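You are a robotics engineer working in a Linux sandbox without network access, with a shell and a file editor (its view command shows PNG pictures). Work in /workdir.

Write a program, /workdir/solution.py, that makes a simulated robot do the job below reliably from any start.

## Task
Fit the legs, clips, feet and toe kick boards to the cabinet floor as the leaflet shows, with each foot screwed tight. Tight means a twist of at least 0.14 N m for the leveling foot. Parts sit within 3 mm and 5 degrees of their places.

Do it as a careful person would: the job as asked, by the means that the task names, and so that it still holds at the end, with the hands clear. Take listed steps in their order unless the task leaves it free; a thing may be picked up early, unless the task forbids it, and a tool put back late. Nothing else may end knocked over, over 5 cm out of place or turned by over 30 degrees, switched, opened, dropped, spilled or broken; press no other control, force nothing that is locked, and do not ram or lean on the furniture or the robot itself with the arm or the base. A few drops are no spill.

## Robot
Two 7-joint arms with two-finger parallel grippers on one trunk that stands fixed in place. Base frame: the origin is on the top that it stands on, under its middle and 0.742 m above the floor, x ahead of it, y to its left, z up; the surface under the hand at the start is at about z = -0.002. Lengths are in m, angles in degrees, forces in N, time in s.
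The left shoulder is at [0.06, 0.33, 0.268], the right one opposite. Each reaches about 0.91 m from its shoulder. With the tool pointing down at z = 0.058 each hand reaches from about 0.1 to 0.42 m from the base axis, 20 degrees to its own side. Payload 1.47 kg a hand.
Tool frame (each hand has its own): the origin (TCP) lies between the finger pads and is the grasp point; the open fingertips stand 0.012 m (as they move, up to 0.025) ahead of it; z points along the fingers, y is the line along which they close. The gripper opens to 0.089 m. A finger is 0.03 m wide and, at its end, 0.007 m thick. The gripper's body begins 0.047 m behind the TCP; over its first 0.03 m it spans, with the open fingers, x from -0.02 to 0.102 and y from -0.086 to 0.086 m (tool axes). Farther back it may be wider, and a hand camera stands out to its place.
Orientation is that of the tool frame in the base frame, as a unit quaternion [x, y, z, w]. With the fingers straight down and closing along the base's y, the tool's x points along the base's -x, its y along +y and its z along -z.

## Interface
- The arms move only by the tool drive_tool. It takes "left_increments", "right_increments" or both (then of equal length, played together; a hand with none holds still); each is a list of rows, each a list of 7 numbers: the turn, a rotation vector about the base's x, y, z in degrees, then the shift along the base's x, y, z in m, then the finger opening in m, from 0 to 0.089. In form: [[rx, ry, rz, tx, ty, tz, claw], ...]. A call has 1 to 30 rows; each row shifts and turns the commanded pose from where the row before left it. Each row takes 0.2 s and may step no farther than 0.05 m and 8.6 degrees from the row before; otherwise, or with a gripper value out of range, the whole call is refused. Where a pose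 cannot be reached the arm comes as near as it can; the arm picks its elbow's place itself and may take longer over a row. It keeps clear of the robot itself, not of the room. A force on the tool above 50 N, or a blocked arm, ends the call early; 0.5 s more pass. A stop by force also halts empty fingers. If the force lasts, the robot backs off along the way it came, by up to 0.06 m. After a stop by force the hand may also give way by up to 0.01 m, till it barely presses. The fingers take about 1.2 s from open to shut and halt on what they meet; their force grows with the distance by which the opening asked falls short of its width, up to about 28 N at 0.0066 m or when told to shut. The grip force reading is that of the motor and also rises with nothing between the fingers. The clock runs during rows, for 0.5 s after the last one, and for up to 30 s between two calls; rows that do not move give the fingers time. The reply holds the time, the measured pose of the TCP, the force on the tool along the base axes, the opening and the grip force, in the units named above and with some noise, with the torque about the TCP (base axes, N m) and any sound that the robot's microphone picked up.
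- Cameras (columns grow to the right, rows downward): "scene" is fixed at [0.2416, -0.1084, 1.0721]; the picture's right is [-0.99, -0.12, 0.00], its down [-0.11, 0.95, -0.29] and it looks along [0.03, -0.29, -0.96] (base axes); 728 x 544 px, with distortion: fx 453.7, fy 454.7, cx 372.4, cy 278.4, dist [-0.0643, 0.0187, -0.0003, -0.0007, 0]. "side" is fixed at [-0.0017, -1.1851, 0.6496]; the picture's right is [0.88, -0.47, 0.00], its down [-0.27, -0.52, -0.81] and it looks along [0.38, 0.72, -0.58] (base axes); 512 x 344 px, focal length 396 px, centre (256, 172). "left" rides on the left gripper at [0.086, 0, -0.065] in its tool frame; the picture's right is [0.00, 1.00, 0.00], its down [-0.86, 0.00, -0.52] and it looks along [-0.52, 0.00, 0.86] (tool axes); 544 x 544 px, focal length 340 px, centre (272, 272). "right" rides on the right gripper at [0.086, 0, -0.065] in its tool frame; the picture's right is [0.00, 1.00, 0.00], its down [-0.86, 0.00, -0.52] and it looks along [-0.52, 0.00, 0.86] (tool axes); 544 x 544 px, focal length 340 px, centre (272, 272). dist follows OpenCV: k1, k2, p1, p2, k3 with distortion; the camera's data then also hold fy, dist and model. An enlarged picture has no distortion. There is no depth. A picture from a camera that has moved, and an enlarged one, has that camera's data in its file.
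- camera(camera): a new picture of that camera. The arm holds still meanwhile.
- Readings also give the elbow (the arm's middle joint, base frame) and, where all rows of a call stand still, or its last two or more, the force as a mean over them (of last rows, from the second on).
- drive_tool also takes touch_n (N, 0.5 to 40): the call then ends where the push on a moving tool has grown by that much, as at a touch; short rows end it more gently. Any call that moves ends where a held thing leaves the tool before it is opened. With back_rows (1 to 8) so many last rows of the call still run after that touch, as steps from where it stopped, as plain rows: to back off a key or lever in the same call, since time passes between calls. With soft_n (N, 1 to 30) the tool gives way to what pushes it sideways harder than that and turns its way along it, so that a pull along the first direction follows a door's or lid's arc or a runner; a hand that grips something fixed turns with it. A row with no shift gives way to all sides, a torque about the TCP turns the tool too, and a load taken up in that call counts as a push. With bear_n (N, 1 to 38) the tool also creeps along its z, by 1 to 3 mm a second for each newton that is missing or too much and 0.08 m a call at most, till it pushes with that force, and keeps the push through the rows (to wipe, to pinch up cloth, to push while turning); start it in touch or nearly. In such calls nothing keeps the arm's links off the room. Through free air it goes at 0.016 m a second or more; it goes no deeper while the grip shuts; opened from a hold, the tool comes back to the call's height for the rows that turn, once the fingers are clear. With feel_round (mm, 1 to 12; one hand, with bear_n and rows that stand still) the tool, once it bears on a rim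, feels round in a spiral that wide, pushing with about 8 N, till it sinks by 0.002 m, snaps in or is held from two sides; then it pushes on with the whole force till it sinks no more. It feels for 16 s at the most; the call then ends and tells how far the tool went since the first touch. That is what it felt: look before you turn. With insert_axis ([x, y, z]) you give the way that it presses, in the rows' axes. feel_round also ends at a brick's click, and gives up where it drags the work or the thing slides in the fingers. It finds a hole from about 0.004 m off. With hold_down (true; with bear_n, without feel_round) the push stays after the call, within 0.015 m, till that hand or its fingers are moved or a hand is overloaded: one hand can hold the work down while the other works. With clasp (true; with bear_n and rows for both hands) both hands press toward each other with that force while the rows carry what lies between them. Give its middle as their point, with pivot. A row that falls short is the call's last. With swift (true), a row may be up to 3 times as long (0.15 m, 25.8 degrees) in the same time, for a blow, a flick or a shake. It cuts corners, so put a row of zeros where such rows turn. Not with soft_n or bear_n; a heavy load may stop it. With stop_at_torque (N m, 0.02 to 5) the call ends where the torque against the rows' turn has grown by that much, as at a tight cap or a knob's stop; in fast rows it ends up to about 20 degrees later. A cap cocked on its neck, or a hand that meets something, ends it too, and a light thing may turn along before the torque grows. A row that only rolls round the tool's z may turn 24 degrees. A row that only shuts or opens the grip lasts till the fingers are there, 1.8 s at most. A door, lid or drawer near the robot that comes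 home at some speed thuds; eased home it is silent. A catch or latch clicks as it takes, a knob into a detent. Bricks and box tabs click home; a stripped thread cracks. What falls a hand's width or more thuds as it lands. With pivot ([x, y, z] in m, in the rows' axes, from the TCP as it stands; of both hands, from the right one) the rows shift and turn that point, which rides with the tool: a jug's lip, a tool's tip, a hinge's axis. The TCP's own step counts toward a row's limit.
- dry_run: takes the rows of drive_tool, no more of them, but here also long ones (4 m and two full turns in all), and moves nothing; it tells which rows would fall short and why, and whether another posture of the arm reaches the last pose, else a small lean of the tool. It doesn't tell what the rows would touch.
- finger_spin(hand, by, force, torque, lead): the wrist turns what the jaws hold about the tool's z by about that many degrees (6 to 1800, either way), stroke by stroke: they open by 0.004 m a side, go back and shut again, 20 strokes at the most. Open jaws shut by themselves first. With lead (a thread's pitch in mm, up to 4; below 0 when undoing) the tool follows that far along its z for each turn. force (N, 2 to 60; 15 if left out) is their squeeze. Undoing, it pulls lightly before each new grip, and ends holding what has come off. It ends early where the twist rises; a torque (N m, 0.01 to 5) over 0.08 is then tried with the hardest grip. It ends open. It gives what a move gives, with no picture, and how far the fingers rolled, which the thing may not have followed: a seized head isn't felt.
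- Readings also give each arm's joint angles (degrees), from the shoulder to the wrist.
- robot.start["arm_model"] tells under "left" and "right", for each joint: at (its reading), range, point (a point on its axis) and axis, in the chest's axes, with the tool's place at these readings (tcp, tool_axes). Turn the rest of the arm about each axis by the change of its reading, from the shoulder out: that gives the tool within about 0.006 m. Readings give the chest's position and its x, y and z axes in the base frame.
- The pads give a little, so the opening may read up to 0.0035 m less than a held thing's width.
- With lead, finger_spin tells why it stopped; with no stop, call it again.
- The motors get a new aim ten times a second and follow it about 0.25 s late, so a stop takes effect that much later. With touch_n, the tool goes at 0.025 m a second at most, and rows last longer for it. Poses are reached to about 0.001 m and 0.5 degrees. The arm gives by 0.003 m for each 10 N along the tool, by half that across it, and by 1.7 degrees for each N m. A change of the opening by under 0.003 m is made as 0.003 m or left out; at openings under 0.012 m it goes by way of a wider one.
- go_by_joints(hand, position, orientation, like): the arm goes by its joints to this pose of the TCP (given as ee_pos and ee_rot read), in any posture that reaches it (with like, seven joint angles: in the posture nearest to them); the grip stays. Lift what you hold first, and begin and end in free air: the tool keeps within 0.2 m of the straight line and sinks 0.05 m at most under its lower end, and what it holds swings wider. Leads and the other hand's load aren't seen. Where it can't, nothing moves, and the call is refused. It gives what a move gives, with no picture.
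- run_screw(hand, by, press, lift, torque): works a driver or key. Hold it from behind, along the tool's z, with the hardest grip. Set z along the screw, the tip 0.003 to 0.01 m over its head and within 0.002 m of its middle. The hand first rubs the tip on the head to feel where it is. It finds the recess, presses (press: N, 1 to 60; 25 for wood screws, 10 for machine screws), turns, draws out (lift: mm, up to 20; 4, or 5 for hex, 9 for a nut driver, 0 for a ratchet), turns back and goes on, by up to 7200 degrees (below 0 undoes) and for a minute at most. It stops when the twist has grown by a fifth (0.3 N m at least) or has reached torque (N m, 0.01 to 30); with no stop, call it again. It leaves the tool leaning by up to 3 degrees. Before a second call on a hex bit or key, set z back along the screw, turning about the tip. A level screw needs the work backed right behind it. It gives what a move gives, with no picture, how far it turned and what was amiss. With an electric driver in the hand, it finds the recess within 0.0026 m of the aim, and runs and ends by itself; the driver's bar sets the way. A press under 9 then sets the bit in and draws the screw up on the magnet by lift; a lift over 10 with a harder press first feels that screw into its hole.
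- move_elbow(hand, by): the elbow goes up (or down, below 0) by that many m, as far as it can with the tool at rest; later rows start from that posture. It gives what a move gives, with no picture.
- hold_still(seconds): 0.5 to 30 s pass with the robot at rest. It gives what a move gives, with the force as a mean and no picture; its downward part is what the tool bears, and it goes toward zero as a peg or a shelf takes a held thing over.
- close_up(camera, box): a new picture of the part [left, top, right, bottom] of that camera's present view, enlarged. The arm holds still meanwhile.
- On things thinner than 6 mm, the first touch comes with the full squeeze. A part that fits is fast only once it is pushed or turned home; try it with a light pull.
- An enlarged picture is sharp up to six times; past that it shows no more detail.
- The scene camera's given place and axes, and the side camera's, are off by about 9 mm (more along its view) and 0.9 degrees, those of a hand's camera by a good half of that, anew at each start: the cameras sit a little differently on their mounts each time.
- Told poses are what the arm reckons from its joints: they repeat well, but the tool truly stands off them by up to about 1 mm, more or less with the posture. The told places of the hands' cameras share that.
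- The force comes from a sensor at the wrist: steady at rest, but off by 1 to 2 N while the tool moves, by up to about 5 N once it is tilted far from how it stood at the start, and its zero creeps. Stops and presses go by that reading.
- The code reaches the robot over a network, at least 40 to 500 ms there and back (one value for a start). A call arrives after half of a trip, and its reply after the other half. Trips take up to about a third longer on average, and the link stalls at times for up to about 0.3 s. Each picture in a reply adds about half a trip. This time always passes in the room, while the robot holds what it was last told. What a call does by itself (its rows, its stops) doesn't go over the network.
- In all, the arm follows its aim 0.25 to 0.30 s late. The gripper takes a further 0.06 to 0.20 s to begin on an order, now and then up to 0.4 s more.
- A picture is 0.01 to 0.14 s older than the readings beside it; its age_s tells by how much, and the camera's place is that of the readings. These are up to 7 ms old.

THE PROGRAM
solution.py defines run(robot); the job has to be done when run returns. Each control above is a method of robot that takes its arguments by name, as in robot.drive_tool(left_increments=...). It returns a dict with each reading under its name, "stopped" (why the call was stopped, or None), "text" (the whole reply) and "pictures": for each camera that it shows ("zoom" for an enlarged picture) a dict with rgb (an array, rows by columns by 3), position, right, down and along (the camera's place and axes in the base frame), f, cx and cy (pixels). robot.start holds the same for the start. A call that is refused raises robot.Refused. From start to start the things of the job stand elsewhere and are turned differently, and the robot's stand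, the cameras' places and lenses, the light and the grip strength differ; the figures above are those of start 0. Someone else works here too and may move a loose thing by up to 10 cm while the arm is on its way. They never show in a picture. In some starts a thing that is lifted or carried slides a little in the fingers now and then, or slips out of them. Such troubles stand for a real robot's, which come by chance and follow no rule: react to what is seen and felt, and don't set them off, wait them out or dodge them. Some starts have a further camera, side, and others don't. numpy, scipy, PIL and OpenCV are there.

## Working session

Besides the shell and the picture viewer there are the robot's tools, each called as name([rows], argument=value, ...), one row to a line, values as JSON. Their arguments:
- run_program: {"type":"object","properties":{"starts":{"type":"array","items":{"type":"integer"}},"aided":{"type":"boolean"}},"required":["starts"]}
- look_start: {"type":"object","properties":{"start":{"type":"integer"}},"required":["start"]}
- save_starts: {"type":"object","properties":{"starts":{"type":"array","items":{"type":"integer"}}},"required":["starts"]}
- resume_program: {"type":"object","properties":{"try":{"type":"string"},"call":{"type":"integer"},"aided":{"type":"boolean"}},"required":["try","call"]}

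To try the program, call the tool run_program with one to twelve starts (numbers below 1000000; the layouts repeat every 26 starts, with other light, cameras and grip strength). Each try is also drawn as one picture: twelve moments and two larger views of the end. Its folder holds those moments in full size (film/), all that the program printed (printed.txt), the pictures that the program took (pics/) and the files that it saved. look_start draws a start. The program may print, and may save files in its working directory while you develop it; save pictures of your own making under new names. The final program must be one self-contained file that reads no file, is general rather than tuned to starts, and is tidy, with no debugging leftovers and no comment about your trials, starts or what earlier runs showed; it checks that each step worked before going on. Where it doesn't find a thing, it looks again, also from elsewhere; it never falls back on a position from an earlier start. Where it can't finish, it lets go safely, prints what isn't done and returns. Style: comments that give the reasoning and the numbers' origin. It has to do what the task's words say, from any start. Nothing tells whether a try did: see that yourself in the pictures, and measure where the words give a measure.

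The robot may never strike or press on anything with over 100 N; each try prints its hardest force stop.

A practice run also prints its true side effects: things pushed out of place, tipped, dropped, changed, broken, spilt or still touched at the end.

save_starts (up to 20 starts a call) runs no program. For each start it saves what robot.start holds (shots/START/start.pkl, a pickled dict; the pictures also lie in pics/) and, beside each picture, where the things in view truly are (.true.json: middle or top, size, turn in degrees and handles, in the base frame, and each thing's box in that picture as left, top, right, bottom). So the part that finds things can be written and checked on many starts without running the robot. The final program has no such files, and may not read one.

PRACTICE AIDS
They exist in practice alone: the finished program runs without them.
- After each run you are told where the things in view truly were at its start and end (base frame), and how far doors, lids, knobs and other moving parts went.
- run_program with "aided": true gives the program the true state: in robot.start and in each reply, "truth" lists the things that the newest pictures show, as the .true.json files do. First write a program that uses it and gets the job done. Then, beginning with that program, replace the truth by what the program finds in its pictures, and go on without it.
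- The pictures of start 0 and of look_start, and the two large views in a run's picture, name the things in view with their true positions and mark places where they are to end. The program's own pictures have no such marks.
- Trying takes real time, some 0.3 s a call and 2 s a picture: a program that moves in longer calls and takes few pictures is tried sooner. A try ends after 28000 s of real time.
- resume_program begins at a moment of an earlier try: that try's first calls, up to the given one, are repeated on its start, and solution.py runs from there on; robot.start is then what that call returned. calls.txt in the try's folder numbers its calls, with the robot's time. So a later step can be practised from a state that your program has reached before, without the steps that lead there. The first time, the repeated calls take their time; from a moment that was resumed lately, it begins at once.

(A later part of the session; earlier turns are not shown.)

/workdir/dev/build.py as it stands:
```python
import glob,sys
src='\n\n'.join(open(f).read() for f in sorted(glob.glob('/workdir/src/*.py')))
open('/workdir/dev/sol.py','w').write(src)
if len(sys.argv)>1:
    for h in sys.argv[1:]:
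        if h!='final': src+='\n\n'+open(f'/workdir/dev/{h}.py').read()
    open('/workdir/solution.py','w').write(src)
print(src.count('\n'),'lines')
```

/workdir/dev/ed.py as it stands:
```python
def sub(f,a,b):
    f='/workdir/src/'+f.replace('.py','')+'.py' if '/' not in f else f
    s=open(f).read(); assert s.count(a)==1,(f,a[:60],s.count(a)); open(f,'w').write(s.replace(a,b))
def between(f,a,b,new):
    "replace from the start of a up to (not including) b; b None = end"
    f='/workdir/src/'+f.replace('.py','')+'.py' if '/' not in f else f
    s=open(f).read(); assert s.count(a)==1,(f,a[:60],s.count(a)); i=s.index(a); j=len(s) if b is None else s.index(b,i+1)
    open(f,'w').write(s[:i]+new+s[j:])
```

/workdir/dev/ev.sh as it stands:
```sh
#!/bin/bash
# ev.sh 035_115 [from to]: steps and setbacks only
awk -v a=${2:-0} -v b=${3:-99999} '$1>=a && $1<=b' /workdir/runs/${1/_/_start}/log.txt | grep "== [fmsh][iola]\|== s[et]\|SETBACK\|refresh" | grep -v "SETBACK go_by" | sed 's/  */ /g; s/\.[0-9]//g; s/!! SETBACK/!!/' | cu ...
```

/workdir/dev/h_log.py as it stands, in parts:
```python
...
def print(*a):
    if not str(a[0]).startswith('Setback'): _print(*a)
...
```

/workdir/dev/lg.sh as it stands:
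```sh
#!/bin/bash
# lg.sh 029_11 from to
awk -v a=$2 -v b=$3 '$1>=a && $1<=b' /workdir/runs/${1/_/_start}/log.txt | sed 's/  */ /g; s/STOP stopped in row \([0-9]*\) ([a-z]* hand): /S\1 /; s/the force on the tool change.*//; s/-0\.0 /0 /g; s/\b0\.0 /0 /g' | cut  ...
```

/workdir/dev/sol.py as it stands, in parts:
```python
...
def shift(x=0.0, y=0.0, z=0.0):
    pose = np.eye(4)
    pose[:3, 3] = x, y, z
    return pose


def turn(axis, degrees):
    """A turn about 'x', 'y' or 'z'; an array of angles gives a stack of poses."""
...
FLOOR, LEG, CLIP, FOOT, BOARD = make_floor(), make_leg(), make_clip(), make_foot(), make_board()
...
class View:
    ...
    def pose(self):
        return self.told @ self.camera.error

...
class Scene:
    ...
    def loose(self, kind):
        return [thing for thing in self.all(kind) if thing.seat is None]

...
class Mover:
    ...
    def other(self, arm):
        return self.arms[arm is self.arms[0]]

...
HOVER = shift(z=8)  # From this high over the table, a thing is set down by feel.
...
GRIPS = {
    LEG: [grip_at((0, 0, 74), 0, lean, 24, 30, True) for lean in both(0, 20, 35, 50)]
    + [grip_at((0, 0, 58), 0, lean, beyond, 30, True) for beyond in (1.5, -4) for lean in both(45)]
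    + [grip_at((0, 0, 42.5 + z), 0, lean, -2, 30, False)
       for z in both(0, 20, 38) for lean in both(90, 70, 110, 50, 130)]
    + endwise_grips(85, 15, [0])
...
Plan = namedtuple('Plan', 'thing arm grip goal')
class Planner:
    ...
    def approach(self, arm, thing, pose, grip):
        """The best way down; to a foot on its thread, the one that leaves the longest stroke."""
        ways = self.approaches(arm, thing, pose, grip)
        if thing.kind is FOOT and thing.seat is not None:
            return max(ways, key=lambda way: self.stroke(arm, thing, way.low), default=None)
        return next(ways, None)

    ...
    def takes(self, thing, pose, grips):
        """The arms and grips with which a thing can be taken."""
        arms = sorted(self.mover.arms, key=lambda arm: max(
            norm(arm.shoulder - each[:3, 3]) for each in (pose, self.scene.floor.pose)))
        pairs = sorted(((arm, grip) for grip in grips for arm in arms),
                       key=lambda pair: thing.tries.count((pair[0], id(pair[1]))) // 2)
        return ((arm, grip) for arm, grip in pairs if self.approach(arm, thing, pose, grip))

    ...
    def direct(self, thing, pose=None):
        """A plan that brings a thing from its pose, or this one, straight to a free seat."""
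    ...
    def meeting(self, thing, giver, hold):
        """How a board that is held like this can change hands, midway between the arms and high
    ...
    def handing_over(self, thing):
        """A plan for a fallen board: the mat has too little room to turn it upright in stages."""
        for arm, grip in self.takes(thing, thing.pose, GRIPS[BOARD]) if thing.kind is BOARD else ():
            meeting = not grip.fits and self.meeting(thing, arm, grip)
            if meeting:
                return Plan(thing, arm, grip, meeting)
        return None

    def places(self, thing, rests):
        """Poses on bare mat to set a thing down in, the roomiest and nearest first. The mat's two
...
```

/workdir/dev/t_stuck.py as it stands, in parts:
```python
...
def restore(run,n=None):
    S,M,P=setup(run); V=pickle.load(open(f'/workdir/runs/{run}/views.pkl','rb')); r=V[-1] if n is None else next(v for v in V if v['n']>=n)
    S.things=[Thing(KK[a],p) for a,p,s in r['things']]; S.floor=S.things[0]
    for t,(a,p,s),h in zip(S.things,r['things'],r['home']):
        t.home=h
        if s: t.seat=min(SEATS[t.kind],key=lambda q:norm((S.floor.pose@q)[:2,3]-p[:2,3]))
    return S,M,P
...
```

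```bash
cd /workdir && cat src/30_parts.py src/50_motion.py
```

```text
# ---------------------------------------------------------------- the things of the job

def edges_of(block, rounding=0.0, hollow=False):
    """Points on a block's edges: each with the normals of the two faces that meet there, the
    radius by which the edge is rounded, and whether it shows other than as an outline.
    Of a hollow, only the rim round its mouth is given."""
    x, y, z = np.eye(3)
    core = block.half - rounding
    rows = []
    if block.round:
        around = turn('z', np.linspace(0, 360, int(10 + block.half[0]), False))[:, :3, 0]
        for out, up in itertools.product(around, (z,) if hollow else (z, -z)):
            rows.append([*(out + up) * core, *(-out if hollow else out), *up, rounding, 1])
        if not hollow:
            for a, b, height in itertools.product((x, -x), (y, -y), (-0.6, -0.2, 0.2, 0.6)):
                rows.append([*z * core * height, *a, *b, block.half[0], 0])
    else:
        for a, b in itertools.combinations((x, -x, y, -y, -z, z), 2):
            along = np.cross(a, b) * core
            if along.any() and (b is z or not hollow):
                count = int(1.7 * norm(along) ** 0.5)
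                for share in (2 * np.arange(count) + 1) / count - 1:
                    rows.append([*(a + b) * core + 0.93 * share * along,
                                 *(-a if hollow else a), *b, rounding, 1])
    rows = np.array(rows)
    rotation = block.pose[:3, :3].T
    return np.c_[apply(block.pose, rows[:, :3]), rows[:, 3:6] @ rotation,
                 rows[:, 6:9] @ rotation, rows[:, 9:]]


def square_ring(outer, inner, low, high):
    wall = box((outer - inner) / 2, outer, low, high, (outer + inner) / 4)
    return [wall.at(turn('z', angle)) for angle in (0, 90, 180, 270)]


def tilted(angles, spins):
    """Tilts by these angles to all sides, of a thing that is alike after 1 / spins of a turn."""
    return [turn('y', angle) @ turn('z', side)
            for angle in angles for side in range(0, 360 // spins, 45)]


class Kind:
    """The shape and looks of one kind of thing.

    colour: its main one.  colours: that of each block.  marks: points on it, by colour.
    rests: the ways it can lie, as turns from upright.
    tilts: the same for when it leans; the search finds it from 20 degrees off one of these.
    spins: how many turns about its z leave it alike.  twins: moves that leave it nearly alike.
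    flips: the half turns among those that only a detail tells apart.
    """

    def __init__(self, name, count, colour, blocks, edges, holes=(), marks=None, colours=(),
                 rests=(), tilts=(), spins=1, twins=(), flips=()):
        self.name, self.count, self.colour, self.blocks = name, count, colour, blocks
        self.colours = colours or [colour] * len(blocks)
        self.spins, self.twins, self.flips = spins, [*twins, *flips], flips
        edges = np.vstack(edges)
        # Where one block carries on another's face there is no edge to be seen.
        beside = edges[:, :3] + (edges[:, 9:10] + 0.6) * edges[:, 3:6] - 0.3 * edges[:, 6:9]
        self.edges = np.vstack([edges[self.distance(beside) > 0],
                                *[edges_of(hole, hollow=True) for hole in holes]])
        self.skin = np.vstack([edges_of(block)[:, :3] for block in blocks])
        low, high = self.skin.min(0), self.skin.max(0)
        self.middle, self.size = (low + high) / 2, (high - low).max()
        self.rests = [self.resting(rest) for rest in (np.eye(4), *rests)]
        self.layings = [self.resting(rest) for rest in (np.eye(4), *rests) if not rest[2, 3]]
        self.leanings = self.layings + [self.resting(tilt) for tilt in tilts]
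        self.grain = max(3.0, self.size / 55)  # The step of the coarse search.
        points = np.random.default_rng(0).uniform(low - 2, high + 2, (9000, 3))
        for hole in holes:
            points = points[(hole.distance(points) > 2) | (not hole.round)]
        points = points[np.abs(self.distance(points) - 1) < 1][:400]
        self.marks = {key: self.on_surface(np.array(at, float))
                      for key, at in {colour: points, **(marks or {})}.items()}

    def distance(self, points):
        return np.min([block.distance(points) for block in self.blocks], 0)

    def on_surface(self, points):
        """The points brought to the surface along the slope of the distance, and its normals."""
        depth = self.distance(points)[:, None]
        normals = unit(self.distance(points[:, None] + 0.01 * np.eye(3)) - depth)
        return points - depth * normals, normals

    def resting(self, rotation):
        """Its pose when turned like this on a table, with its middle over the origin."""
        x, y, _ = rotation[:3, :3] @ self.middle
        return shift(-x, -y, -(self.skin @ rotation[2, :3]).min()) @ rotation

    def outline(self, pose, eye):
        """The edge points that show from the eye, and the way out across each edge."""
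        eye = apply(inv(pose), eye)[0]
        centres, a, b, radii, creases = np.split(self.edges, [3, 6, 9, 10], 1)
        sight = unit(eye - centres)
        faces = sum((normal * sight).sum(1, keepdims=True) > 0 for normal in (a, b))
        across = unit(np.cross(np.cross(a, b), sight))
        across *= np.sign((across * (a + b)).sum(1, keepdims=True) + 1e-9)
        out = np.where(faces == 1, across, unit(a + b))
        points = centres + radii * out
        hidden = self.hides(np.vstack([points + out, centres + (radii + 0.7) * (a + b) * creases]),
                            eye).reshape(2, -1).all(0)
        shows = ((faces == 1) | (faces * creases == 2))[:, 0] & ~hidden
        return apply(pose, points[shows]), across[shows] @ pose[:3, :3].T

    def tops(self, colour, pose, eye):
        """The marks that show from the eye. Side faces mirror the green mat, which spoils all
        colours but gold, so the other marks have to face up."""
        points, normals = self.marks[colour]
        eye = apply(inv(pose), eye)[0]
        toward = unit(eye - points) if colour == 'gold' else pose[2, :3]
        points = (points + 0.5 * normals)[(normals * toward).sum(1) > 0.4]
        return apply(pose, points[~self.hides(points, eye)])

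    def hides(self, points, eye):
        return np.any([block.hides(points, eye, 0.2) for block in self.blocks], 0)

    def balls(self, pose):
        return np.c_[apply(pose, self.skin[::2]), np.zeros(len(self.skin[::2]))]


# All sizes were measured in close-ups of the parts. Each kind's frame is under its middle when
# it stands upright; the clip's is under the middle of its square.
SOCKETS = [shift(x, y, 21) for x in (-90, 90) for y in (-52.3, 52.3)]
EYE = 33.0  # From the middle of a clip's square to its eye, along x.
PIN = 16.0  # From a board's mid-plane to its pins, along y.


def make_floor():
    panel, plate, socket = box(260, 230, 0, 18), box(68, 50, -3, 0), box(42, 42, 0, 18)
    screws = [cylinder(7, 0, 1, x).at(place) for place in SOCKETS for x in (-28, 28)]
    blocks = [panel, *[block.at(place) for place in SOCKETS for block in (plate, socket)]]
    marks = {'wood': list(itertools.product((-120, -30, 30, 120), (-105, 0, 105), [18])),
             'black': [place[:3, 3] + [x, y, 0] for place in SOCKETS
                       for x in (-28, 28) for y in (-15, 15)]}
    return Kind('cabinet floor', 1, 'wood', blocks, [edges_of(block) for block in blocks], screws,
                marks, ['wood'] + ['black'] * 8, spins=2)


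def make_leg():
    bar = box(30, 30, 0, 85)
    return Kind('leg', 4, 'grey', [bar], [edges_of(bar, 1.5)],
                holes=[cylinder(19.5, 84, 85), cylinder(16.5, 60, 84.6)],
                rests=[turn('y', 90)], tilts=tilted((25, 50, 72), 4), spins=4,
                flips=[shift(z=85) @ turn('y', 180)])


def make_clip():
    neck, eye = box(8, 10, 0, 14, 23), cylinder(15.6, 0, 14, EYE)
    edges = [edges_of(block) for block in (box(40.2, 40.2, 0, 14), neck, eye)]
    flip = shift(z=14) @ turn('x', 180)
    holes = [hole.at(side) for side in (np.eye(4), flip)
             for hole in (box(31.2, 31.2, 0, 14), cylinder(8.2, 0, 13.6, EYE))]
    return Kind('clip', 4, 'white', [*square_ring(40.2, 31.2, 0, 14), neck, eye], edges, holes,
                rests=[turn('y', -90), turn('x', 90), turn('x', -90)], tilts=tilted((30, 62), 1))


def make_foot():
    head, stem, tip = cylinder(43.8, 22.5, 35), cylinder(14.6, 3, 22.5), cylinder(9, 0, 3)
    # It can also lie on rim and tip, stand on its rim like a wheel, or lie on its head.
    return Kind('foot', 4, 'black', [head, stem, tip], [edges_of(head, 1), edges_of(stem, 1)],
                rests=[shift(z=5), turn('y', 51), turn('y', 90), turn('y', 180)],
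                tilts=tilted((25, 120, 150), 24), spins=24)


def make_board():
    plank = box(260, 12, 0, 90)
    brackets = [box(10, 14.5, 38, 42, x, 13.25) for x in (-90, 90)]
    pins = [cylinder(6, 21, 38, x, PIN) for x in (-90, 90)]
    marks = {'steel': [(x, 14, 42) for x in (-90, 90)] + [(x, PIN + 3, 31) for x in (-90, 90)],
             'gold': [(x, -6, 78) for x in range(-100, 101, 50)]}
    flips = [shift(z=45) @ turn(axis, 180) @ shift(z=-45) for axis in 'zyx']
    # It can also stand in its stand, lie on its striped face, or lie on its pins and top edge.
    return Kind('board', 2, 'black', [plank, *brackets, *pins],
                [edges_of(block) for block in (plank, *brackets)], marks=marks,
                rests=[shift(z=5), turn('x', 90), turn('x', -106.8)],
                tilts=turn('x', [25, -25, 50, -50, 70, -70, -90, 110, -125]),
                twins=[shift(12), shift(-12)], flips=flips)


def make_holder():
    bar = box(44, 260, 0, 26)
    holes = [cylinder(18, 5, 26, 0, y) for y in (-108, -36, 36, 108)]
    return Kind('foot holder', 1, 'wood', [bar], [edges_of(bar)], holes, spins=2,
                twins=[shift(y=72), shift(y=-72)])


def make_stand():
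    rails = [box(150, 15, 0, 17, 0, y) for y in (-14.5, 14.5)]
    return Kind('board stand', 2, 'wood', rails, [edges_of(rail) for rail in rails], spins=2)


def make_leaflet():
    slope = shift(y=-95.5, z=1) @ turn('x', -30)
    base, sheet = box(420, 193, 0, 3), box(420, 2, 0, 304).at(slope)
    ribs = [box(4, 96 - y, 0, 1.6 * (y + 96), x, (96 + y) / 2)
            for x in (-140, 140) for y in (-50, 0, 30)]
    # Only the base and the sheet's margin are sure to be free of print.
    margin = [(x, -2, z) for x in both(204) for z in range(60, 300, 40)]
    margin += [(x, -2, 297) for x in range(-160, 161, 40)]
    blank = [*itertools.product(both(0, 100, 195), (30, 80), [4]), *apply(slope, margin)]
    # Ribs and print look like its ends, so it is tried all along its length, in steps a fit spans.
    twins = [turn('z', a) @ shift(x) for x in both(0, 28, 56, 84, 112, 0) for a in (0, 180)]
    return Kind('leaflet', 4, 'paper', [base, sheet, *ribs], [edges_of(base), edges_of(sheet)],
                marks={'paper': blank}, twins=twins)


FLOOR, LEG, CLIP, FOOT, BOARD = make_floor(), make_leg(), make_clip(), make_foot(), make_board()
HOLDER, STAND, LEAFLET = make_holder(), make_stand(), make_leaflet()

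# Where the leaflet puts each part, in the cabinet floor's frame and in the leaflet's order: the
# clips lie on the sockets with their eyes to the long edges, and the boards' pins drop into these.
SEATS = {LEG: SOCKETS,
         CLIP: [place @ shift(z=18) @ turn('z', 90 * np.sign(place[1, 3])) for place in SOCKETS],
         FOOT: [place @ shift(z=65) for place in SOCKETS],
         BOARD: [turn('z', side) @ shift(0, -52.3 - EYE - PIN, 18) for side in (0, 180)]}
# How far above its seat each part meets the mouth of socket, leg or eye.
ENTRY = {LEG: 18, CLIP: 67, FOOT: 20, BOARD: 14}


class Thing:
    def __init__(self, kind, pose):
        self.kind, self.pose = kind, pose
        self.seat = None  # Once it is set in: its place in the cabinet floor's frame.
        self.home = False  # Whether it was felt to be right down, or tight.
        self.missed = False  # Whether a look from above has failed to show it.
        self.sure = 0.0  # The evidence that it is the way round that it is taken to be.
        self.tries = []  # The arms and grips that were used on it, so that others get a turn.

    def blocks(self):
        return [block.at(self.pose) for block in self.kind.blocks]

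    def middle(self):
        return apply(self.pose, self.kind.middle)[0]
# ---------------------------------------------------------------- moving

# The least clearances. The tool reaches a pose to 1 mm and things are located to about 1 mm; the
# elbow gets only to within some degrees of the posture asked; and the robot refuses to bring a
# hand any nearer to its own links.
HAND_ROOM, ARM_ROOM, SELF_ROOM = 2.5, 15.0, 12.0
TRAVEL_ROOM = 22.0  # Extra on long moves, which cut corners.
# The arms' columns as the robot reckons them, sized from where dry_run refuses to go.
COLUMNS = [cylinder(*size, 60, y) for y in (-330, 330)
           for size in ((116, 0, 300), (143, 34, 100), (126, 100, 160))]


def elbow_up(postures):
    """Postures with the elbow low, at the side or behind, are hard to get into and out of."""
    return (np.abs(postures[:, 2]) < 70) & (postures[:, 1] > -80)


class Mover:
    """Moves the arms clear of the things in the scene; the robot itself doesn't."""

    def __init__(self, robot, scene):
        self.robot, self.scene = robot, scene
        self.arms = [Arm('right', -1), Arm('left', 1)]
        self.busy = self.arms[0]  # The one that moved last.
        self.random = np.random.default_rng(0)
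        for arm in self.arms:
            arm.read(robot.start)

    def other(self, arm):
        return self.arms[arm is self.arms[0]]

    def call(self, control, **arguments):
        try:
            reply = getattr(self.robot, control)(**arguments)
        except self.robot.Refused as refusal:
            raise Refusal(f'{control} was refused: {refusal}') from None
        for arm in self.arms if 'left_ee_pos' in reply else ():
            arm.read(reply)
        for arm in self.arms:
            if arm.held and (arm.width < arm.grip.width / 2
                             or 'left the tool' in (reply.get('stopped') or '')):
                lost, arm.held = arm.held, None
                self.scene.things.remove(lost)
                raise Setback(f'a {lost.kind.name} slipped out of the fingers')
            if arm.held:
                arm.held.pose = arm.tool @ inv(arm.grip.tool)
        return reply

    def drive(self, arm, *ends, pace=25.0, swing=8.0, **guards):
        """Straight tool moves through these poses, `pace` mm or `swing` degrees a row at most.
        Returns whether one of the guards (options of drive_tool) ended them."""
        rows = []
        for start, end in zip((arm.tool, *ends), ends):
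            step = step_to(start, end)
            count = int(max(norm(step[:3]) / pace, norm(step[3:]) / swing) - 1e-6) + 1
            rows += [np.r_[step[3:] / count, step[:3] / count / 1000, arm.opening / 1000]] * count
        for i in range(0, len(rows), 30):
            increments = {f'{arm.name}_increments': np.round(rows[i:i + 30], 6).tolist()}
            stopped = self.call('drive_tool', **increments, **guards)['stopped']
            if stopped and not guards:
                raise Setback(stopped)
            if stopped:
                return True
        return False

    def rise(self, arm, height, **options):
        return self.drive(arm, shift(z=height) @ arm.tool, **options)

    def lift_clear(self, arm):
        """Goes straight up till the hand and its load are above all things on the table."""
        height = self.scene.table + 150 - apply(arm.tool, arm.load()[:, :3])[:, 2].min()
        if self.room(arm, arm.joints, arm.load(), self.scene.unseen) < 0:
            height = max(height, 60)
        if height > 0:
            self.rise(arm, height, pace=12)

    def roll(self, arm, angle, **options):
        """Turns the tool about the upright through it, anticlockwise from above."""
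        count = int(np.ceil(abs(angle) / options['swing']))
        return self.drive(arm, *[moved(arm.tool, [0, 0, 0, 0, 0, angle * (i + 1) / count])
                                 for i in range(count)], **options)

    def fingers(self, arm, opening):
        arm.opening = opening
        self.drive(arm, arm.tool)

    def room(self, arm, postures, balls, blocks, now=False):
        """For each posture, the clearance to spare with these balls in the hand. The other arm is
        taken as it stands `now`, or else as parked."""
        frames = arm.frames(postures)
        hand = apply(frames[:, 6], balls[:, :3]), balls[:, 3]
        other = self.other(arm)
        there = other.frames(other.joints if now else other.parked)
        other_balls = hand_balls(WIDEST)[::3]
        other_hand = apply(there[:, 6], other_balls[:, :3]), other_balls[:, 3]
        links = arm.shells(frames, range(1, 6))
        wrist, shoulder = arm.shells(frames, (4, 5)), arm.shells(frames, (0, 1))
        own = np.min([clearance(*hand, COLUMNS),
                      ball_gap(*hand, *arm.shells(frames, range(1, 5))),
                      ball_gap(*wrist, *shoulder) - SELF_ROOM,
                      ball_gap(*hand, *other.shells(there)) - FAR / 2,
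                      ball_gap(*links, *other.shells(there)) - FAR,
                      ball_gap(*links, *other_hand) - FAR], 0)
        return np.min([own - SELF_ROOM, clearance(*links, blocks) - ARM_ROOM,
                       clearance(*hand, blocks) - HAND_ROOM], 0)

    def room_to(self, arm, tool):
        """The clearance to spare at the end of a straight move from where the arm is."""
        path = arm.follow(arm.joints, tool)
        if path is None:
            return -FAR
        return self.room(arm, path[-1], hand_balls(arm.width), self.scene.obstacles(arm.held))[0]

    def gets_through(self, arm, posture, tools, balls, blocks):
        """Through how many of these poses straight moves get the tool, from this posture."""
        postures = [posture]
        for tool in tools:
            path = arm.follow(postures[-1], tool)
            if path is None:
                break
            postures.append(path[-1])
        room = self.room(arm, postures, balls, blocks)
        return int(np.argmin(np.r_[room[1:] >= min(room[0], 0), False]))

    def reach(self, arm, poses, balls, blocks):
        """A joint path for a straight move from the first pose to the last, and the clearance that
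        it has to spare; or None. It is worked out backward, since the end is the tight part."""
        postures = arm.postures(poses[-1])
        postures = postures[elbow_up(postures)]
        # With joints 3 and 5 near zero the elbow is highest and the wrist far from its stops.
        strain = (np.abs(postures) @ [0.05, 0, 0.3, 0, 0.1, 0, 0]
                  + np.maximum(np.abs(postures[:, [3, 6]]) - [172, 150], 0) @ [3, 1])
        for batch in np.array_split(np.argsort(strain), len(strain) // 50 + 1):
            room = self.room(arm, postures[batch], balls, blocks) if len(batch) else batch
            order = np.argsort(strain[batch] - 2 * np.minimum(room, TRAVEL_ROOM))
            for posture in postures[batch[order[room[order] >= 0]]][:20:4]:
                path = arm.follow(posture, poses[0])
                spare = -1 if path is None else self.room(arm, path, balls, blocks).min()
                if (spare >= 0 and elbow_up(path).all()
                        and all(np.abs(path[-1] - each).max() > 15 for each in arm.refused)):
                    return path[::-1], spare
        return None

    def waypoints(self, arm, goal):
        """Random postures through which the way to `goal` may lead, all with the tool downward:
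        some with the hand just above the straight line, and many with it higher up."""
        nodes = arm.joints + self.random.choice([0, 0.5, 1], (240, 1)) * (goal - arm.joints)
        nodes += (self.random.normal([0, -15, 0, -25, 0, 35, 0], [20, 20, 10, 25, 20, 25, 40],
                                     nodes.shape) * self.random.uniform(0.2, 1.2, (240, 1)))
        nodes = list(np.clip(nodes, LOWEST + 10, HIGHEST - 10))
        between = np.linspace(arm.joints, goal, 120)
        tools = arm.frames(between)[:, 6]
        tools[:, :3, 3] = self.random.normal(np.linspace(*tools[[0, -1], :3, 3], 120) + [0, 0, 40],
                                             [70, 70, 25])
        for near, tool in zip(between, tools) if arm.held else ():
            postures = arm.postures(tool)
            nodes += list(postures[np.argsort(norm(postures - near, axis=1))[:1]])
        return np.array(nodes)[arm.frames(nodes)[:, 6, 2, 2] < -0.5]

    def route(self, arm, goal, straight):
        """The postures to pass on the way to `goal`: none if it may go `straight` and can, else the
        shortest clear chain of waypoints."""
        start, balls = arm.joints, arm.load()
        tools = arm.frames([start, goal])[:, 6]
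        lowest = apply(tools, balls[:, :3])[..., 2].min()
        blocks = self.scene.skyline(arm.held, top=lowest - TRAVEL_ROOM)
        room = functools.partial(self.room, arm, balls=balls, blocks=blocks, now=True)
        ends = room([start, goal])

        def clear(a, b):
            way = np.linspace(a, b, int(np.abs(b - a).max() / 3) + 2)
            # A tight end is left gradually: a quarter mm more for each degree away from it.
            needed = [spare - 3 + np.abs(way - end).max(1) / 4
                      for end, spare in zip((start, goal), ends)]
            return (room(way) >= np.minimum(np.min(needed, 0), TRAVEL_ROOM)).all()

        if straight and clear(start, goal):
            return [goal]
        nodes = self.waypoints(arm, goal)
        nodes = np.vstack([start, goal, nodes[room(nodes) > min(TRAVEL_ROOM, ends.min() + 10)]])
        # A stop on the way takes as long as 40 degrees of travel. A part is carried low, so that
        # it doesn't bounce far if it slips: each mm of extra height counts as a degree.
        costs = np.abs(nodes[:, None] - nodes).max(2) + 40
        if arm.held:
            costs += np.maximum(arm.frames(nodes)[:, 6, 2, 3] - tools[:, 2, 3].max(), 0)
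        costs[0, 1] = costs[1, 0] = np.inf
        checked = set()
        while len(checked) < 400:
            before = dijkstra(costs, indices=1, return_predecessors=True)[1]
            chain = [0]
            while chain[-1] > 1 or len(chain) == 1:
                chain.append(before[chain[-1]])
            if chain[-1] < 0:
                break
            for a, b in zip(chain, chain[1:]):
                if (a, b) not in checked:
                    checked.add((a, b))
                    if not clear(nodes[a], nodes[b]):
                        costs[a, b] = costs[b, a] = np.inf
                        break
            else:
                return list(nodes[chain[1:]])
        return None

    def swing_through(self, arm, stops):
        """Goes by the joints through these postures; False if the robot refuses one."""
        while stops:
            tools = arm.frames(np.linspace(arm.joints, stops[0], 9))[:, 6]
            way = tools[:, :3, 3]
            # go_by_joints takes another way if the tool strays 200 mm or sags 50 mm on this one,
            # and it carries nothing while a joint turns by much more than half a turn.
            strays = norm(np.cross(way - way[0], unit(way[-1] - way[0])), axis=1).max()
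            if (strays > 150 or way[:, 2].min() < way[[0, -1], 2].min() - 35
                    or np.abs(stops[0] - arm.joints).max() > 180):
                stops.insert(0, (arm.joints + stops[0]) / 2)
                continue
            try:
                reply = self.call(
                    'go_by_joints', hand=arm.name, position=(way[-1] / 1000).tolist(),
                    orientation=Rotation.from_matrix(tools[-1, :3, :3]).as_quat().tolist(),
                    like=(stops.pop(0) * arm.signs).tolist())
            except Refusal:
                return False
            if reply['stopped']:
                raise Setback(reply['stopped'])
        return True

    def travel(self, arm, goal):
        """Brings an arm to a posture, with whatever its hand holds. An idle arm makes way."""
        if goal is not arm.parked and not self.other(arm).held:
            self.park(self.other(arm))
        self.busy = arm
        for attempt in range(6):
            stops = self.route(arm, goal, straight=not attempt)
            if stops and self.swing_through(arm, stops):
                self.call('hold_still', seconds=0.5)  # The arm is not quite at rest yet.
                return
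        arm.refused.append(goal)
        raise Refusal(f'the {arm.name} arm has no clear way')

    def park(self, arm):
        if apart(arm.tool, arm.frames(arm.parked)[0, 6]) > 20:
            self.travel(arm, arm.parked)
```

```bash
cd /workdir && cat > /tmp/e.py <<'E'
from ed import *
sub('70_grips','''            meeting = not grip.fits and self.meeting(thing, arm, grip)
            if meeting:
                return Plan(thing, arm, grip, meeting)
''','''            meeting = not grip.fits and self.meeting(thing, arm, grip)
            if meeting and any(self.approach(self.mover.other(arm), thing, HOVER @ goal, meeting[0])
                               for goal in self.places(thing, BOARD.layings[:1])):
                return Plan(thing, arm, grip, meeting)
''')
sub('70_grips','''        """A plan for a fallen board: the mat has too little room to turn it upright in stages."""''',
'''        """A plan for a fallen board: the other hand takes it in the air and stands it on the mat,
        which has too little room to turn it upright in stages."""''')
E
PYTHONPATH=dev python3 /tmp/e.py && python3 dev/build.py h_log && cat > /tmp/t1.py <<'E'
import sys; sys.path.insert(0,'/workdir/dev')
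from t_stuck import *
S,M,P=restore('052_start316',626)
G=GRIPS[BOARD]; gi=lambda g:[i for i,q in enumerate(G) if q is g][0]
b=min(S.loose(BOARD),key=lambda t:t.pose[2,2]); o=max(S.loose(BOARD),key=lambda t:t.pose[2,2])
print(b.pose[2,:3])
for f in P.direct,P.handing_over,P.detour,P.towing,P.clearing:
    t0=time.time(); p=f(b); print(f.__name__,'%.0fs'%(time.time()-t0),p and (p.thing is b,p.arm.name,gi(p.grip),p.goal[:3,3],p.goal[2,:3]))
S.things.remove(o)
for lay in BOARD.layings[1:]:
  for yaw in (0,90,180,270):
    b.pose=shift(270,-800,S.table)@turn('z',yaw)@lay
    t0=time.time(); tk=list(P.takes(b,b.pose,G)); p=P.direct(b) or P.handing_over(b)
    print(lay[2,:3].round(2),yaw,[(a.name[0],gi(g)) for a,g in tk][:8],p and (gi(p.grip),isinstance(p.goal,tuple)),'%.0fs'%(time.time()-t0))
E
python3 /tmp/t1.py
```

```text
2389 lines
[-0.09 -0.99  0.09]
direct 0s None
handing_over 1s None
detour 3s None
towing 0s None
clearing 0s None
[0. 1. 0.] 0 [('r', 72), ('r', 73), ('r', 74), ('r', 75), ('r', 76), ('r', 77), ('r', 78), ('r', 79)] (72, True) 1s
[0. 1. 0.] 90 [('r', 72), ('r', 73), ('r', 74), ('r', 75), ('r', 76), ('r', 77), ('r', 78), ('r', 79)] (72, True) 1s
[0. 1. 0.] 180 [('r', 72), ('r', 73), ('r', 74), ('r', 75), ('r', 76), ('r', 77), ('r', 78), ('r', 79)] (72, True) 1s
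[0. 1. 0.] 270 [('r', 72), ('r', 73), ('r', 74), ('r', 75), ('r', 76), ('r', 77), ('r', 78), ('r', 79)] (72, True) 1s
[ 0.   -0.96 -0.29] 0 [] None 1s
[ 0.   -0.96 -0.29] 90 [('r', 104), ('r', 105), ('r', 106), ('r', 107), ('r', 108), ('r', 111), ('r', 112), ('r', 113)] (104, True) 1s
[ 0.   -0.96 -0.29] 180 [('r', 102), ('r', 103), ('r', 104), ('r', 105), ('r', 106), ('r', 107), ('r', 108), ('r', 109)] (102, True) 1s
[ 0.   -0.96 -0.29] 270 [('r', 102), ('r', 103), ('r', 104), ('r', 105), ('r', 106), ('r', 107), ('r', 108), ('r', 109)] (102, True) 1s
```

```bash
cd /workdir && grep -n "any(self.approach(self.mover.other" src/70_grips.py; grep -n "50 N\|above 50" runs/052_start314/log.txt | cut -c1-260 | head; bash dev/ev.sh 052_314 560 | tail -20; echo; bash dev/ev.sh 052_322 560 | tail -20
```

```text
238:            if meeting and any(self.approach(self.mover.other(arm), thing, HOVER @ goal, meeting[0])
687 == fit_part right board[332 97 0|170 t0] g0 [0 -101 18|0 t0]
708 == set_in right [469 -140 13|92 t0]
715 == fit_part right board[147 -103 -4|90 t0] g0 [0 101 18|180 t0]
724 !! FORCED DROP board [154 -104 90|90 t5]
726 !! a board slipped out of the fingers
739 refresh 4 views; gone board stand[370 -318 -4|5 t0] new board[156 -113 1|91 t90] board stand[375 -334 -4|15 t0]
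739 == hand_over right board[156 -113 1|91 t90] g74 
750 !! a board slipped out of the fingers
764 refresh 4 views; gone new board[152 -107 2|92 t89]
764 == hand_over right board[152 -107 2|92 t89] g72 
796 == set_down left [147 -103 -4|90 t0]
802 == fit_part right board[147 -103 -4|90 t0] g0 [0 101 18|180 t0]
815 !! FORCED DROP board [149 -104 116|90 t3]
817 !! a board slipped out of the fingers
830 refresh 4 views; gone new board[125 -106 27|86 t73]
830 == hand_over right board[125 -106 27|86 t73] g103 
858 == set_down left [147 -103 -4|90 t0]
864 == fit_part right board[147 -103 -4|90 t0] g0 [0 101 18|180 t0]
881 == set_in right [267 -146 13|-88 t0]
900 refresh 4 views; gone new

595 == fit_part right board[215 11 -2|174 t0] g0 [0 -101 18|0 t0]
605 !! FORCED DROP board [214 3 89|175 t4]
607 !! a board slipped out of the fingers
620 refresh 4 views; gone new board[217 49 13|169 t80]
620 == fit_part right board[308 -414 -2|-11 t0] g0 [0 -101 18|0 t0]
634 == set_in right [388 -214 10|86 t0]
640 == hand_over right board[217 49 13|169 t80] g72 
667 == set_down left [350 154 -7|0 t0]
673 == fit_part right board[350 154 -7|0 t0] g0 [0 101 18|180 t0]
686 !! a board slipped out of the fingers
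700 refresh 4 views; gone new board[349 160 -7|1 t0]
700 == fit_part right board[349 160 -7|1 t0] g0 [0 101 18|180 t0]
709 !! a board slipped out of the fingers
723 refresh 4 views; gone new board[348 161 -7|1 t0]
723 == fit_part right board[348 161 -7|1 t0] g0 [0 101 18|180 t0]
737 == set_in right [186 -199 10|-94 t0]
755 refresh 4 views; gone new
```

```bash
cd /workdir && grep "STOP" runs/052_start314/log.txt | grep -v "force on the tool change\|torque" | cut -c1-300 | head; awk '{for(i=1;i<=NF;i++) if($i=="F"){ if($(i+3)>38) print}}' runs/052_start314/log.txt | cut -c1-200; echo; bash dev/lg.sh 052_322 640 656; cat src/20_arm.py | sed -n 1,158p
```

```text
 287  580.4    r d26(-0.1 1.1 -1.3 -77.6) to25.3 [418.0 -233.0 59.6|1.5 t15.6] F 0.4 -0.3 -0.7 T0.00 w42.0 STOP stopped in row 26 (right hand): the force on the tool passed
 750 1601.2    r d8(0.0 0.0 0.0 140.0)  [194.1 -22.6 126.9|-178.7 t0.4] F 0.5 0.5 -0.4 T0.03 w0.0 STOP stopped in row 6 (right hand): the held thing left the tool;

640 confirm cabinet floor True m0.73 step 0.3 0.4 0 0 0 0 
640 confirm board True m0.48 step 0.2 0 3.7 0 0 -0.1 
640 == hand_over right board[217.9 49.5 13.9|169.8 t80.1] g72 
641 l d1(0 0 0 0.0) [27.7 701.6 362.0|94.9 t0.2] F 0.1 -0.2 -0.8 T-0.02 w44.9 
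642 r go [380.1 -66.5 216.1|-7.0 t6.3] F -0.3 1.2 1.1 T0.02 w27.7 
643 r go [314.0 76.5 178.8|-100.3 t9.8] F -0.4 0.8 0.9 T0.01 w27.7 
645 confirm board True m0.66 step 0.2 0.2 0 0 0 -0.1 
646 r d23(-0.1 0.5 0.3 -113.5) to5 [314.4 76.7 66.3|-100.2 t10.1] F -0.5 1.0 1.3 T0.03 w27.7 
647 confirm board True m0.66 step 0.1 0.1 0 0 0 0.1 
648 r d7(0 0.2 0.4 -27.0) to5 [314.3 77.5 38.9|-100.3 t9.8] F -0.7 1.0 1.3 T0.03 w27.7 
649 r d1(0 0 0 0.0) [314.4 77.3 39.0|-100.3 t9.8] F -0.8 1.0 1.2 T-0.01 w9.9 
650 r d8(0 0 0 140.0) [314.7 77.1 179.8|-100.3 t9.8] F -0.4 1.1 -1.0 T0.00 w9.9 
651 r go [420.1 -22.2 263.1|-90.2 t44.8] F -1.2 1.4 -1.4 T-0.13 w10.6 
653 l go [375.3 510.3 361.0|-44.3 t22.0] F 0.1 -0.4 -1.2 T0.00 w44.9 
654 l go [329.7 97.3 336.9|-180.0 t44.9] F 0.1 -0.6 -0.8 T-0.02 w44.9 
656 hold m0.44 slid 0.1 step 0 0 0 0 
# ---------------------------------------------------------------- the robot's build

# From each joint to the next, the last to the TCP; the joints turn about z and y by turns.
# These and the ranges (less a few degrees) are those of robot.start["arm_model"]. Joint 6 stays
# above zero, though: at -12 the wrist is singular, and the robot carries nothing through there.
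LINKS = np.array([[0, 0, 0], [0, 0, 0], [0, 0, 293], [52.5, 0, 0], [-77.5, 0, 342.5],
                  [0, 0, 0], [-76, 0, 247]])
LOWEST = np.array([-172, -112, -172, 0, -172, 2, -172])
HIGHEST = np.array([172, 114, 172, 181, 172, 174, 172])
WIDEST = 89.0


def rod(start, end, radius):
    """Balls (x, y, z, radius) that fill a rod with round ends."""
    count = int(norm(np.subtract(end, start)) / radius + 1.99)
    return np.c_[np.linspace(start, end, count), np.full(count, radius)]


# The shell round each joint's frame, sized from pictures of the arms.
SHELLS = [np.vstack(rods) for rods in (
    [rod((0, 0, -230), (0, 0, 0), 51)],
    [rod((0, 35, 0), (0, 70, 0), 48), rod((0, 70, 37), (0, 70, 110), 48),
     rod((0, 35, 140), (0, 0, 160), 48)],
    [rod((0, 0, -95), (0, 0, -55), 46), rod((26, 0, -27), (52, 0, 0), 46)],
    [rod((0, -70, 0), (-77, -68, 60), 45), rod((-77, -33, 75), (-77, 0, 90), 44),
     rod((-77, 0, 125), (-77, 0, 190), 44)],
    [rod((0, -35, -140), (0, -70, -110), 32), rod((0, -72, -85), (0, -75, -30), 32),
     rod((0, -60, 0), (0, 20, 0), 43)],
    [rod((-38, 0, 0), (-76, 0, -10), 41), rod((-76, 0, 20), (-76, 0, 110), 41)])]


def fingertip(opening):
    """How far the fingertips stand ahead of the TCP: they swing on 54.7 mm links."""
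    return np.sqrt(54.7 ** 2 - (opening / 2 - 9.5) ** 2) - 30


def hand_balls(opening):
    """The gripper as balls in the tool frame, sized from the task's text and from pictures."""
    half, tip = opening / 2, fingertip(opening)
    swing = np.arcsin((half - 9.5) / 54.7) + np.radians(22)
    knuckle = np.array([0, np.sin(swing), np.cos(swing)])
    finger = [rod((-11.5, half + 3.5, tip - 3.5), (11.5, half + 3.5, tip - 3.5), 4)]
    finger += [rod((-9, half + 6.5, tip - back), (9, half + 6.5, tip - back), 7)
               for back in (14, 24, 34)]
    finger += [rod((-6, half + 11, tip - 48), (6, half + 11, tip - 48), 9),
               rod((0, half + 21, tip - 58), (0, 35, -94) + 50 * knuckle, 10),
               rod((0, 35, -94) + 38 * knuckle, (0, 35, -94) + 26 * knuckle, 10)]
    body = [rod((x, -38, -62), (x, 38, -62), 16) for x in (-9, 9)]
    body += [rod((0, -24, -85), (0, 24, -85), 30), rod((0, -20, -120), (0, 20, -120), 32),
             rod((-36, 0, -92), (-36, 0, -106), 22), rod((0, -44, -162), (0, 44, -162), 14),
             rod((39, 0, -121), (78, 0, -93), 9), rod((26, 0, -66), (62, 0, -74), 19),
             [[95, 0, -81, 24]]]
    return np.vstack([np.vstack(finger), np.vstack(finger) * [1, -1, 1, 1], *body])


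def ball_gap(a, a_radii, b, b_radii):
    """The least gap between two sets of balls, for each of several postures."""
    squares = ((a ** 2).sum(2)[:, :, None] + (b ** 2).sum(2)[:, None]
               - 2 * a @ b.transpose(0, 2, 1))
    return (np.sqrt(np.abs(squares)) - a_radii[:, None] - b_radii).min((1, 2))


class Arm:
    """One arm: its kinematics, and what it was last told."""

    def __init__(self, name, side):
        self.name, self.side = name, side
        self.shoulder = np.array([60, 330 * side, 268.0])
        # Both arms are built alike, but the left one reads its roll joints the other way round.
        self.signs = np.array([-side, 1, -side, 1, -side, 1, -side])
        self.parked = np.array([95.0 * side, -20, 0, 115, 0, 85, 0])  # High up, out to its side.
        self.opening = WIDEST
        self.held = self.grip = None  # What it holds, and how.
        self.refused = []  # Postures to which the robot found no way.

    def read(self, reply):
        def reading(key):
            return np.array(reply[f'{self.name}_{key}'], float)
        self.tool = shift(*1000 * reading('ee_pos'))
        self.tool[:3, :3] = Rotation.from_quat(reading('ee_rot')).as_matrix()
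        self.joints = reading('joint angles') * self.signs
        self.force, self.torque = reading('force'), reading('torque')
        self.width = 1000 * float(reading('gripper_width'))

    def frames(self, postures):
        """Postures x 7 poses, one for each joint; the last is the tool's."""
        postures = np.atleast_2d(postures) + [0, 0, 0, 0, 0, 0, 180]
        chain = [shift(*self.shoulder)]
        for j, link in enumerate(LINKS):
            chain.append(chain[-1] @ shift(*link) @ turn('zy'[j % 2], postures[:, j]))
        return np.stack(chain[1:], 1)

    def shells(self, frames, joints=range(6)):
        """Centres and radii of the balls round these joints."""
        centres = [apply(frames[:, j], SHELLS[j][:, :3]) for j in joints]
        return np.concatenate(centres, 1), np.concatenate([SHELLS[j][:, 3] for j in joints])

    def load(self):
        """The hand and what it holds, as balls in the tool frame."""
        balls = hand_balls(self.width)
        if self.held:
            return np.vstack([balls, self.held.kind.balls(inv(self.grip.tool))])
        return balls

    def balls(self):
        """The whole arm where it stands, as balls."""
        centres, radii = self.shells(self.frames(self.joints))
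        hand = hand_balls(self.width)
        return np.vstack([np.c_[centres[0], radii],
                          np.c_[apply(self.tool, hand[:, :3]), hand[:, 3]]])

    def postures(self, tool):
        """All postures that reach a pose. With the last joint set, the rest is closed form."""
        q7 = np.arange(-168, 169, 4.0)
        wrist = tool @ turn('z', -q7 - 180) @ shift(*-LINKS[6])
        reach = wrist[:, :3, 3] - self.shoulder
        upper, lower = LINKS[2] + LINKS[3], LINKS[4]
        with np.errstate(invalid='ignore'):
            bend = np.arccos(((reach ** 2).sum(1) - upper @ upper - lower @ lower)
                             / (2 * norm(upper) * norm(lower)))
            q4 = np.degrees(bend + np.arccos(unit(upper) @ unit(lower)))
            # The line from shoulder to wrist is known in the forearm's frame and in the wrist's;
            # joints 5 and 6 have to turn the one into the other.
            a = turn('y', -q4)[:, :3, :3] @ upper + lower
            b = np.einsum('nji,nj->ni', wrist[:, :3, :3], reach)
            spread = np.arccos(a[:, 2] / np.hypot(b[:, 0], b[:, 2]))
        found = []
        for flip, over in itertools.product((1, -1), repeat=2):
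            q6 = np.degrees(flip * spread - np.arctan2(b[:, 0], b[:, 2]))
            c = np.einsum('nij,nj->ni', turn('y', q6)[:, :3, :3], b)
            q5 = np.degrees(np.arctan2(a[:, 1], a[:, 0]) - np.arctan2(c[:, 1], c[:, 0]))
            rest = wrist @ turn('y', -q6) @ turn('z', -q5) @ turn('y', -q4)
            three = np.degrees([np.arctan2(over * rest[:, 1, 2], over * rest[:, 0, 2]),
                                over * np.arccos(np.clip(rest[:, 2, 2], -1, 1)),
                                np.arctan2(over * rest[:, 2, 1], -over * rest[:, 2, 0])])
            found.append(np.stack([*three, q4, q5, q6, q7], 1))
        found = (np.vstack(found) + 180) % 360 - 180
        return found[((found > LOWEST + 1) & (found < HIGHEST - 1)).all(1)]

    def follow(self, posture, end):
        """The postures on a straight tool move, which drive_tool makes with the least joint
        motion; None where the arm would lose its way (stretched out, or a joint at its stop)."""
        frames = self.frames(posture)[0]
        start = frames[6]
        step = step_to(start, end)
        count = int(max(norm(step[:3]) / 15, norm(step[3:]) / 10)) + 1
        path = [posture]
        for share in [*np.arange(1, count + 1) / count, 1]:
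            axes = np.array([frames[j, :3, 2 - j % 2] for j in range(7)])
            levers = (frames[6, :3, 3] - frames[:, :3, 3]) / 1000
            jacobian = np.c_[np.cross(axes, levers), axes].T
            miss = step_to(frames[6], moved(start, share * step))
            change = np.linalg.pinv(jacobian) @ np.r_[np.degrees(miss[:3] / 1000), miss[3:]]
            path.append(path[-1] + change)
            if np.abs(change).max() > 20 or (np.clip(path[-1], LOWEST, HIGHEST) != path[-1]).any():
                return None
            frames = self.frames(path[-1])[0]
```

```bash
cd /workdir && python3 dev/build.py h_log && grep -c "FORCED" solution.py; df -h /workdir | tail -1; free -m | head -2
```

```text
2389 lines
0
/dev/vda        252G  4.5G   77G   6% /
               total        used        free      shared  buff/cache   available
Mem:            3984         275        3758          13         149        3709
```

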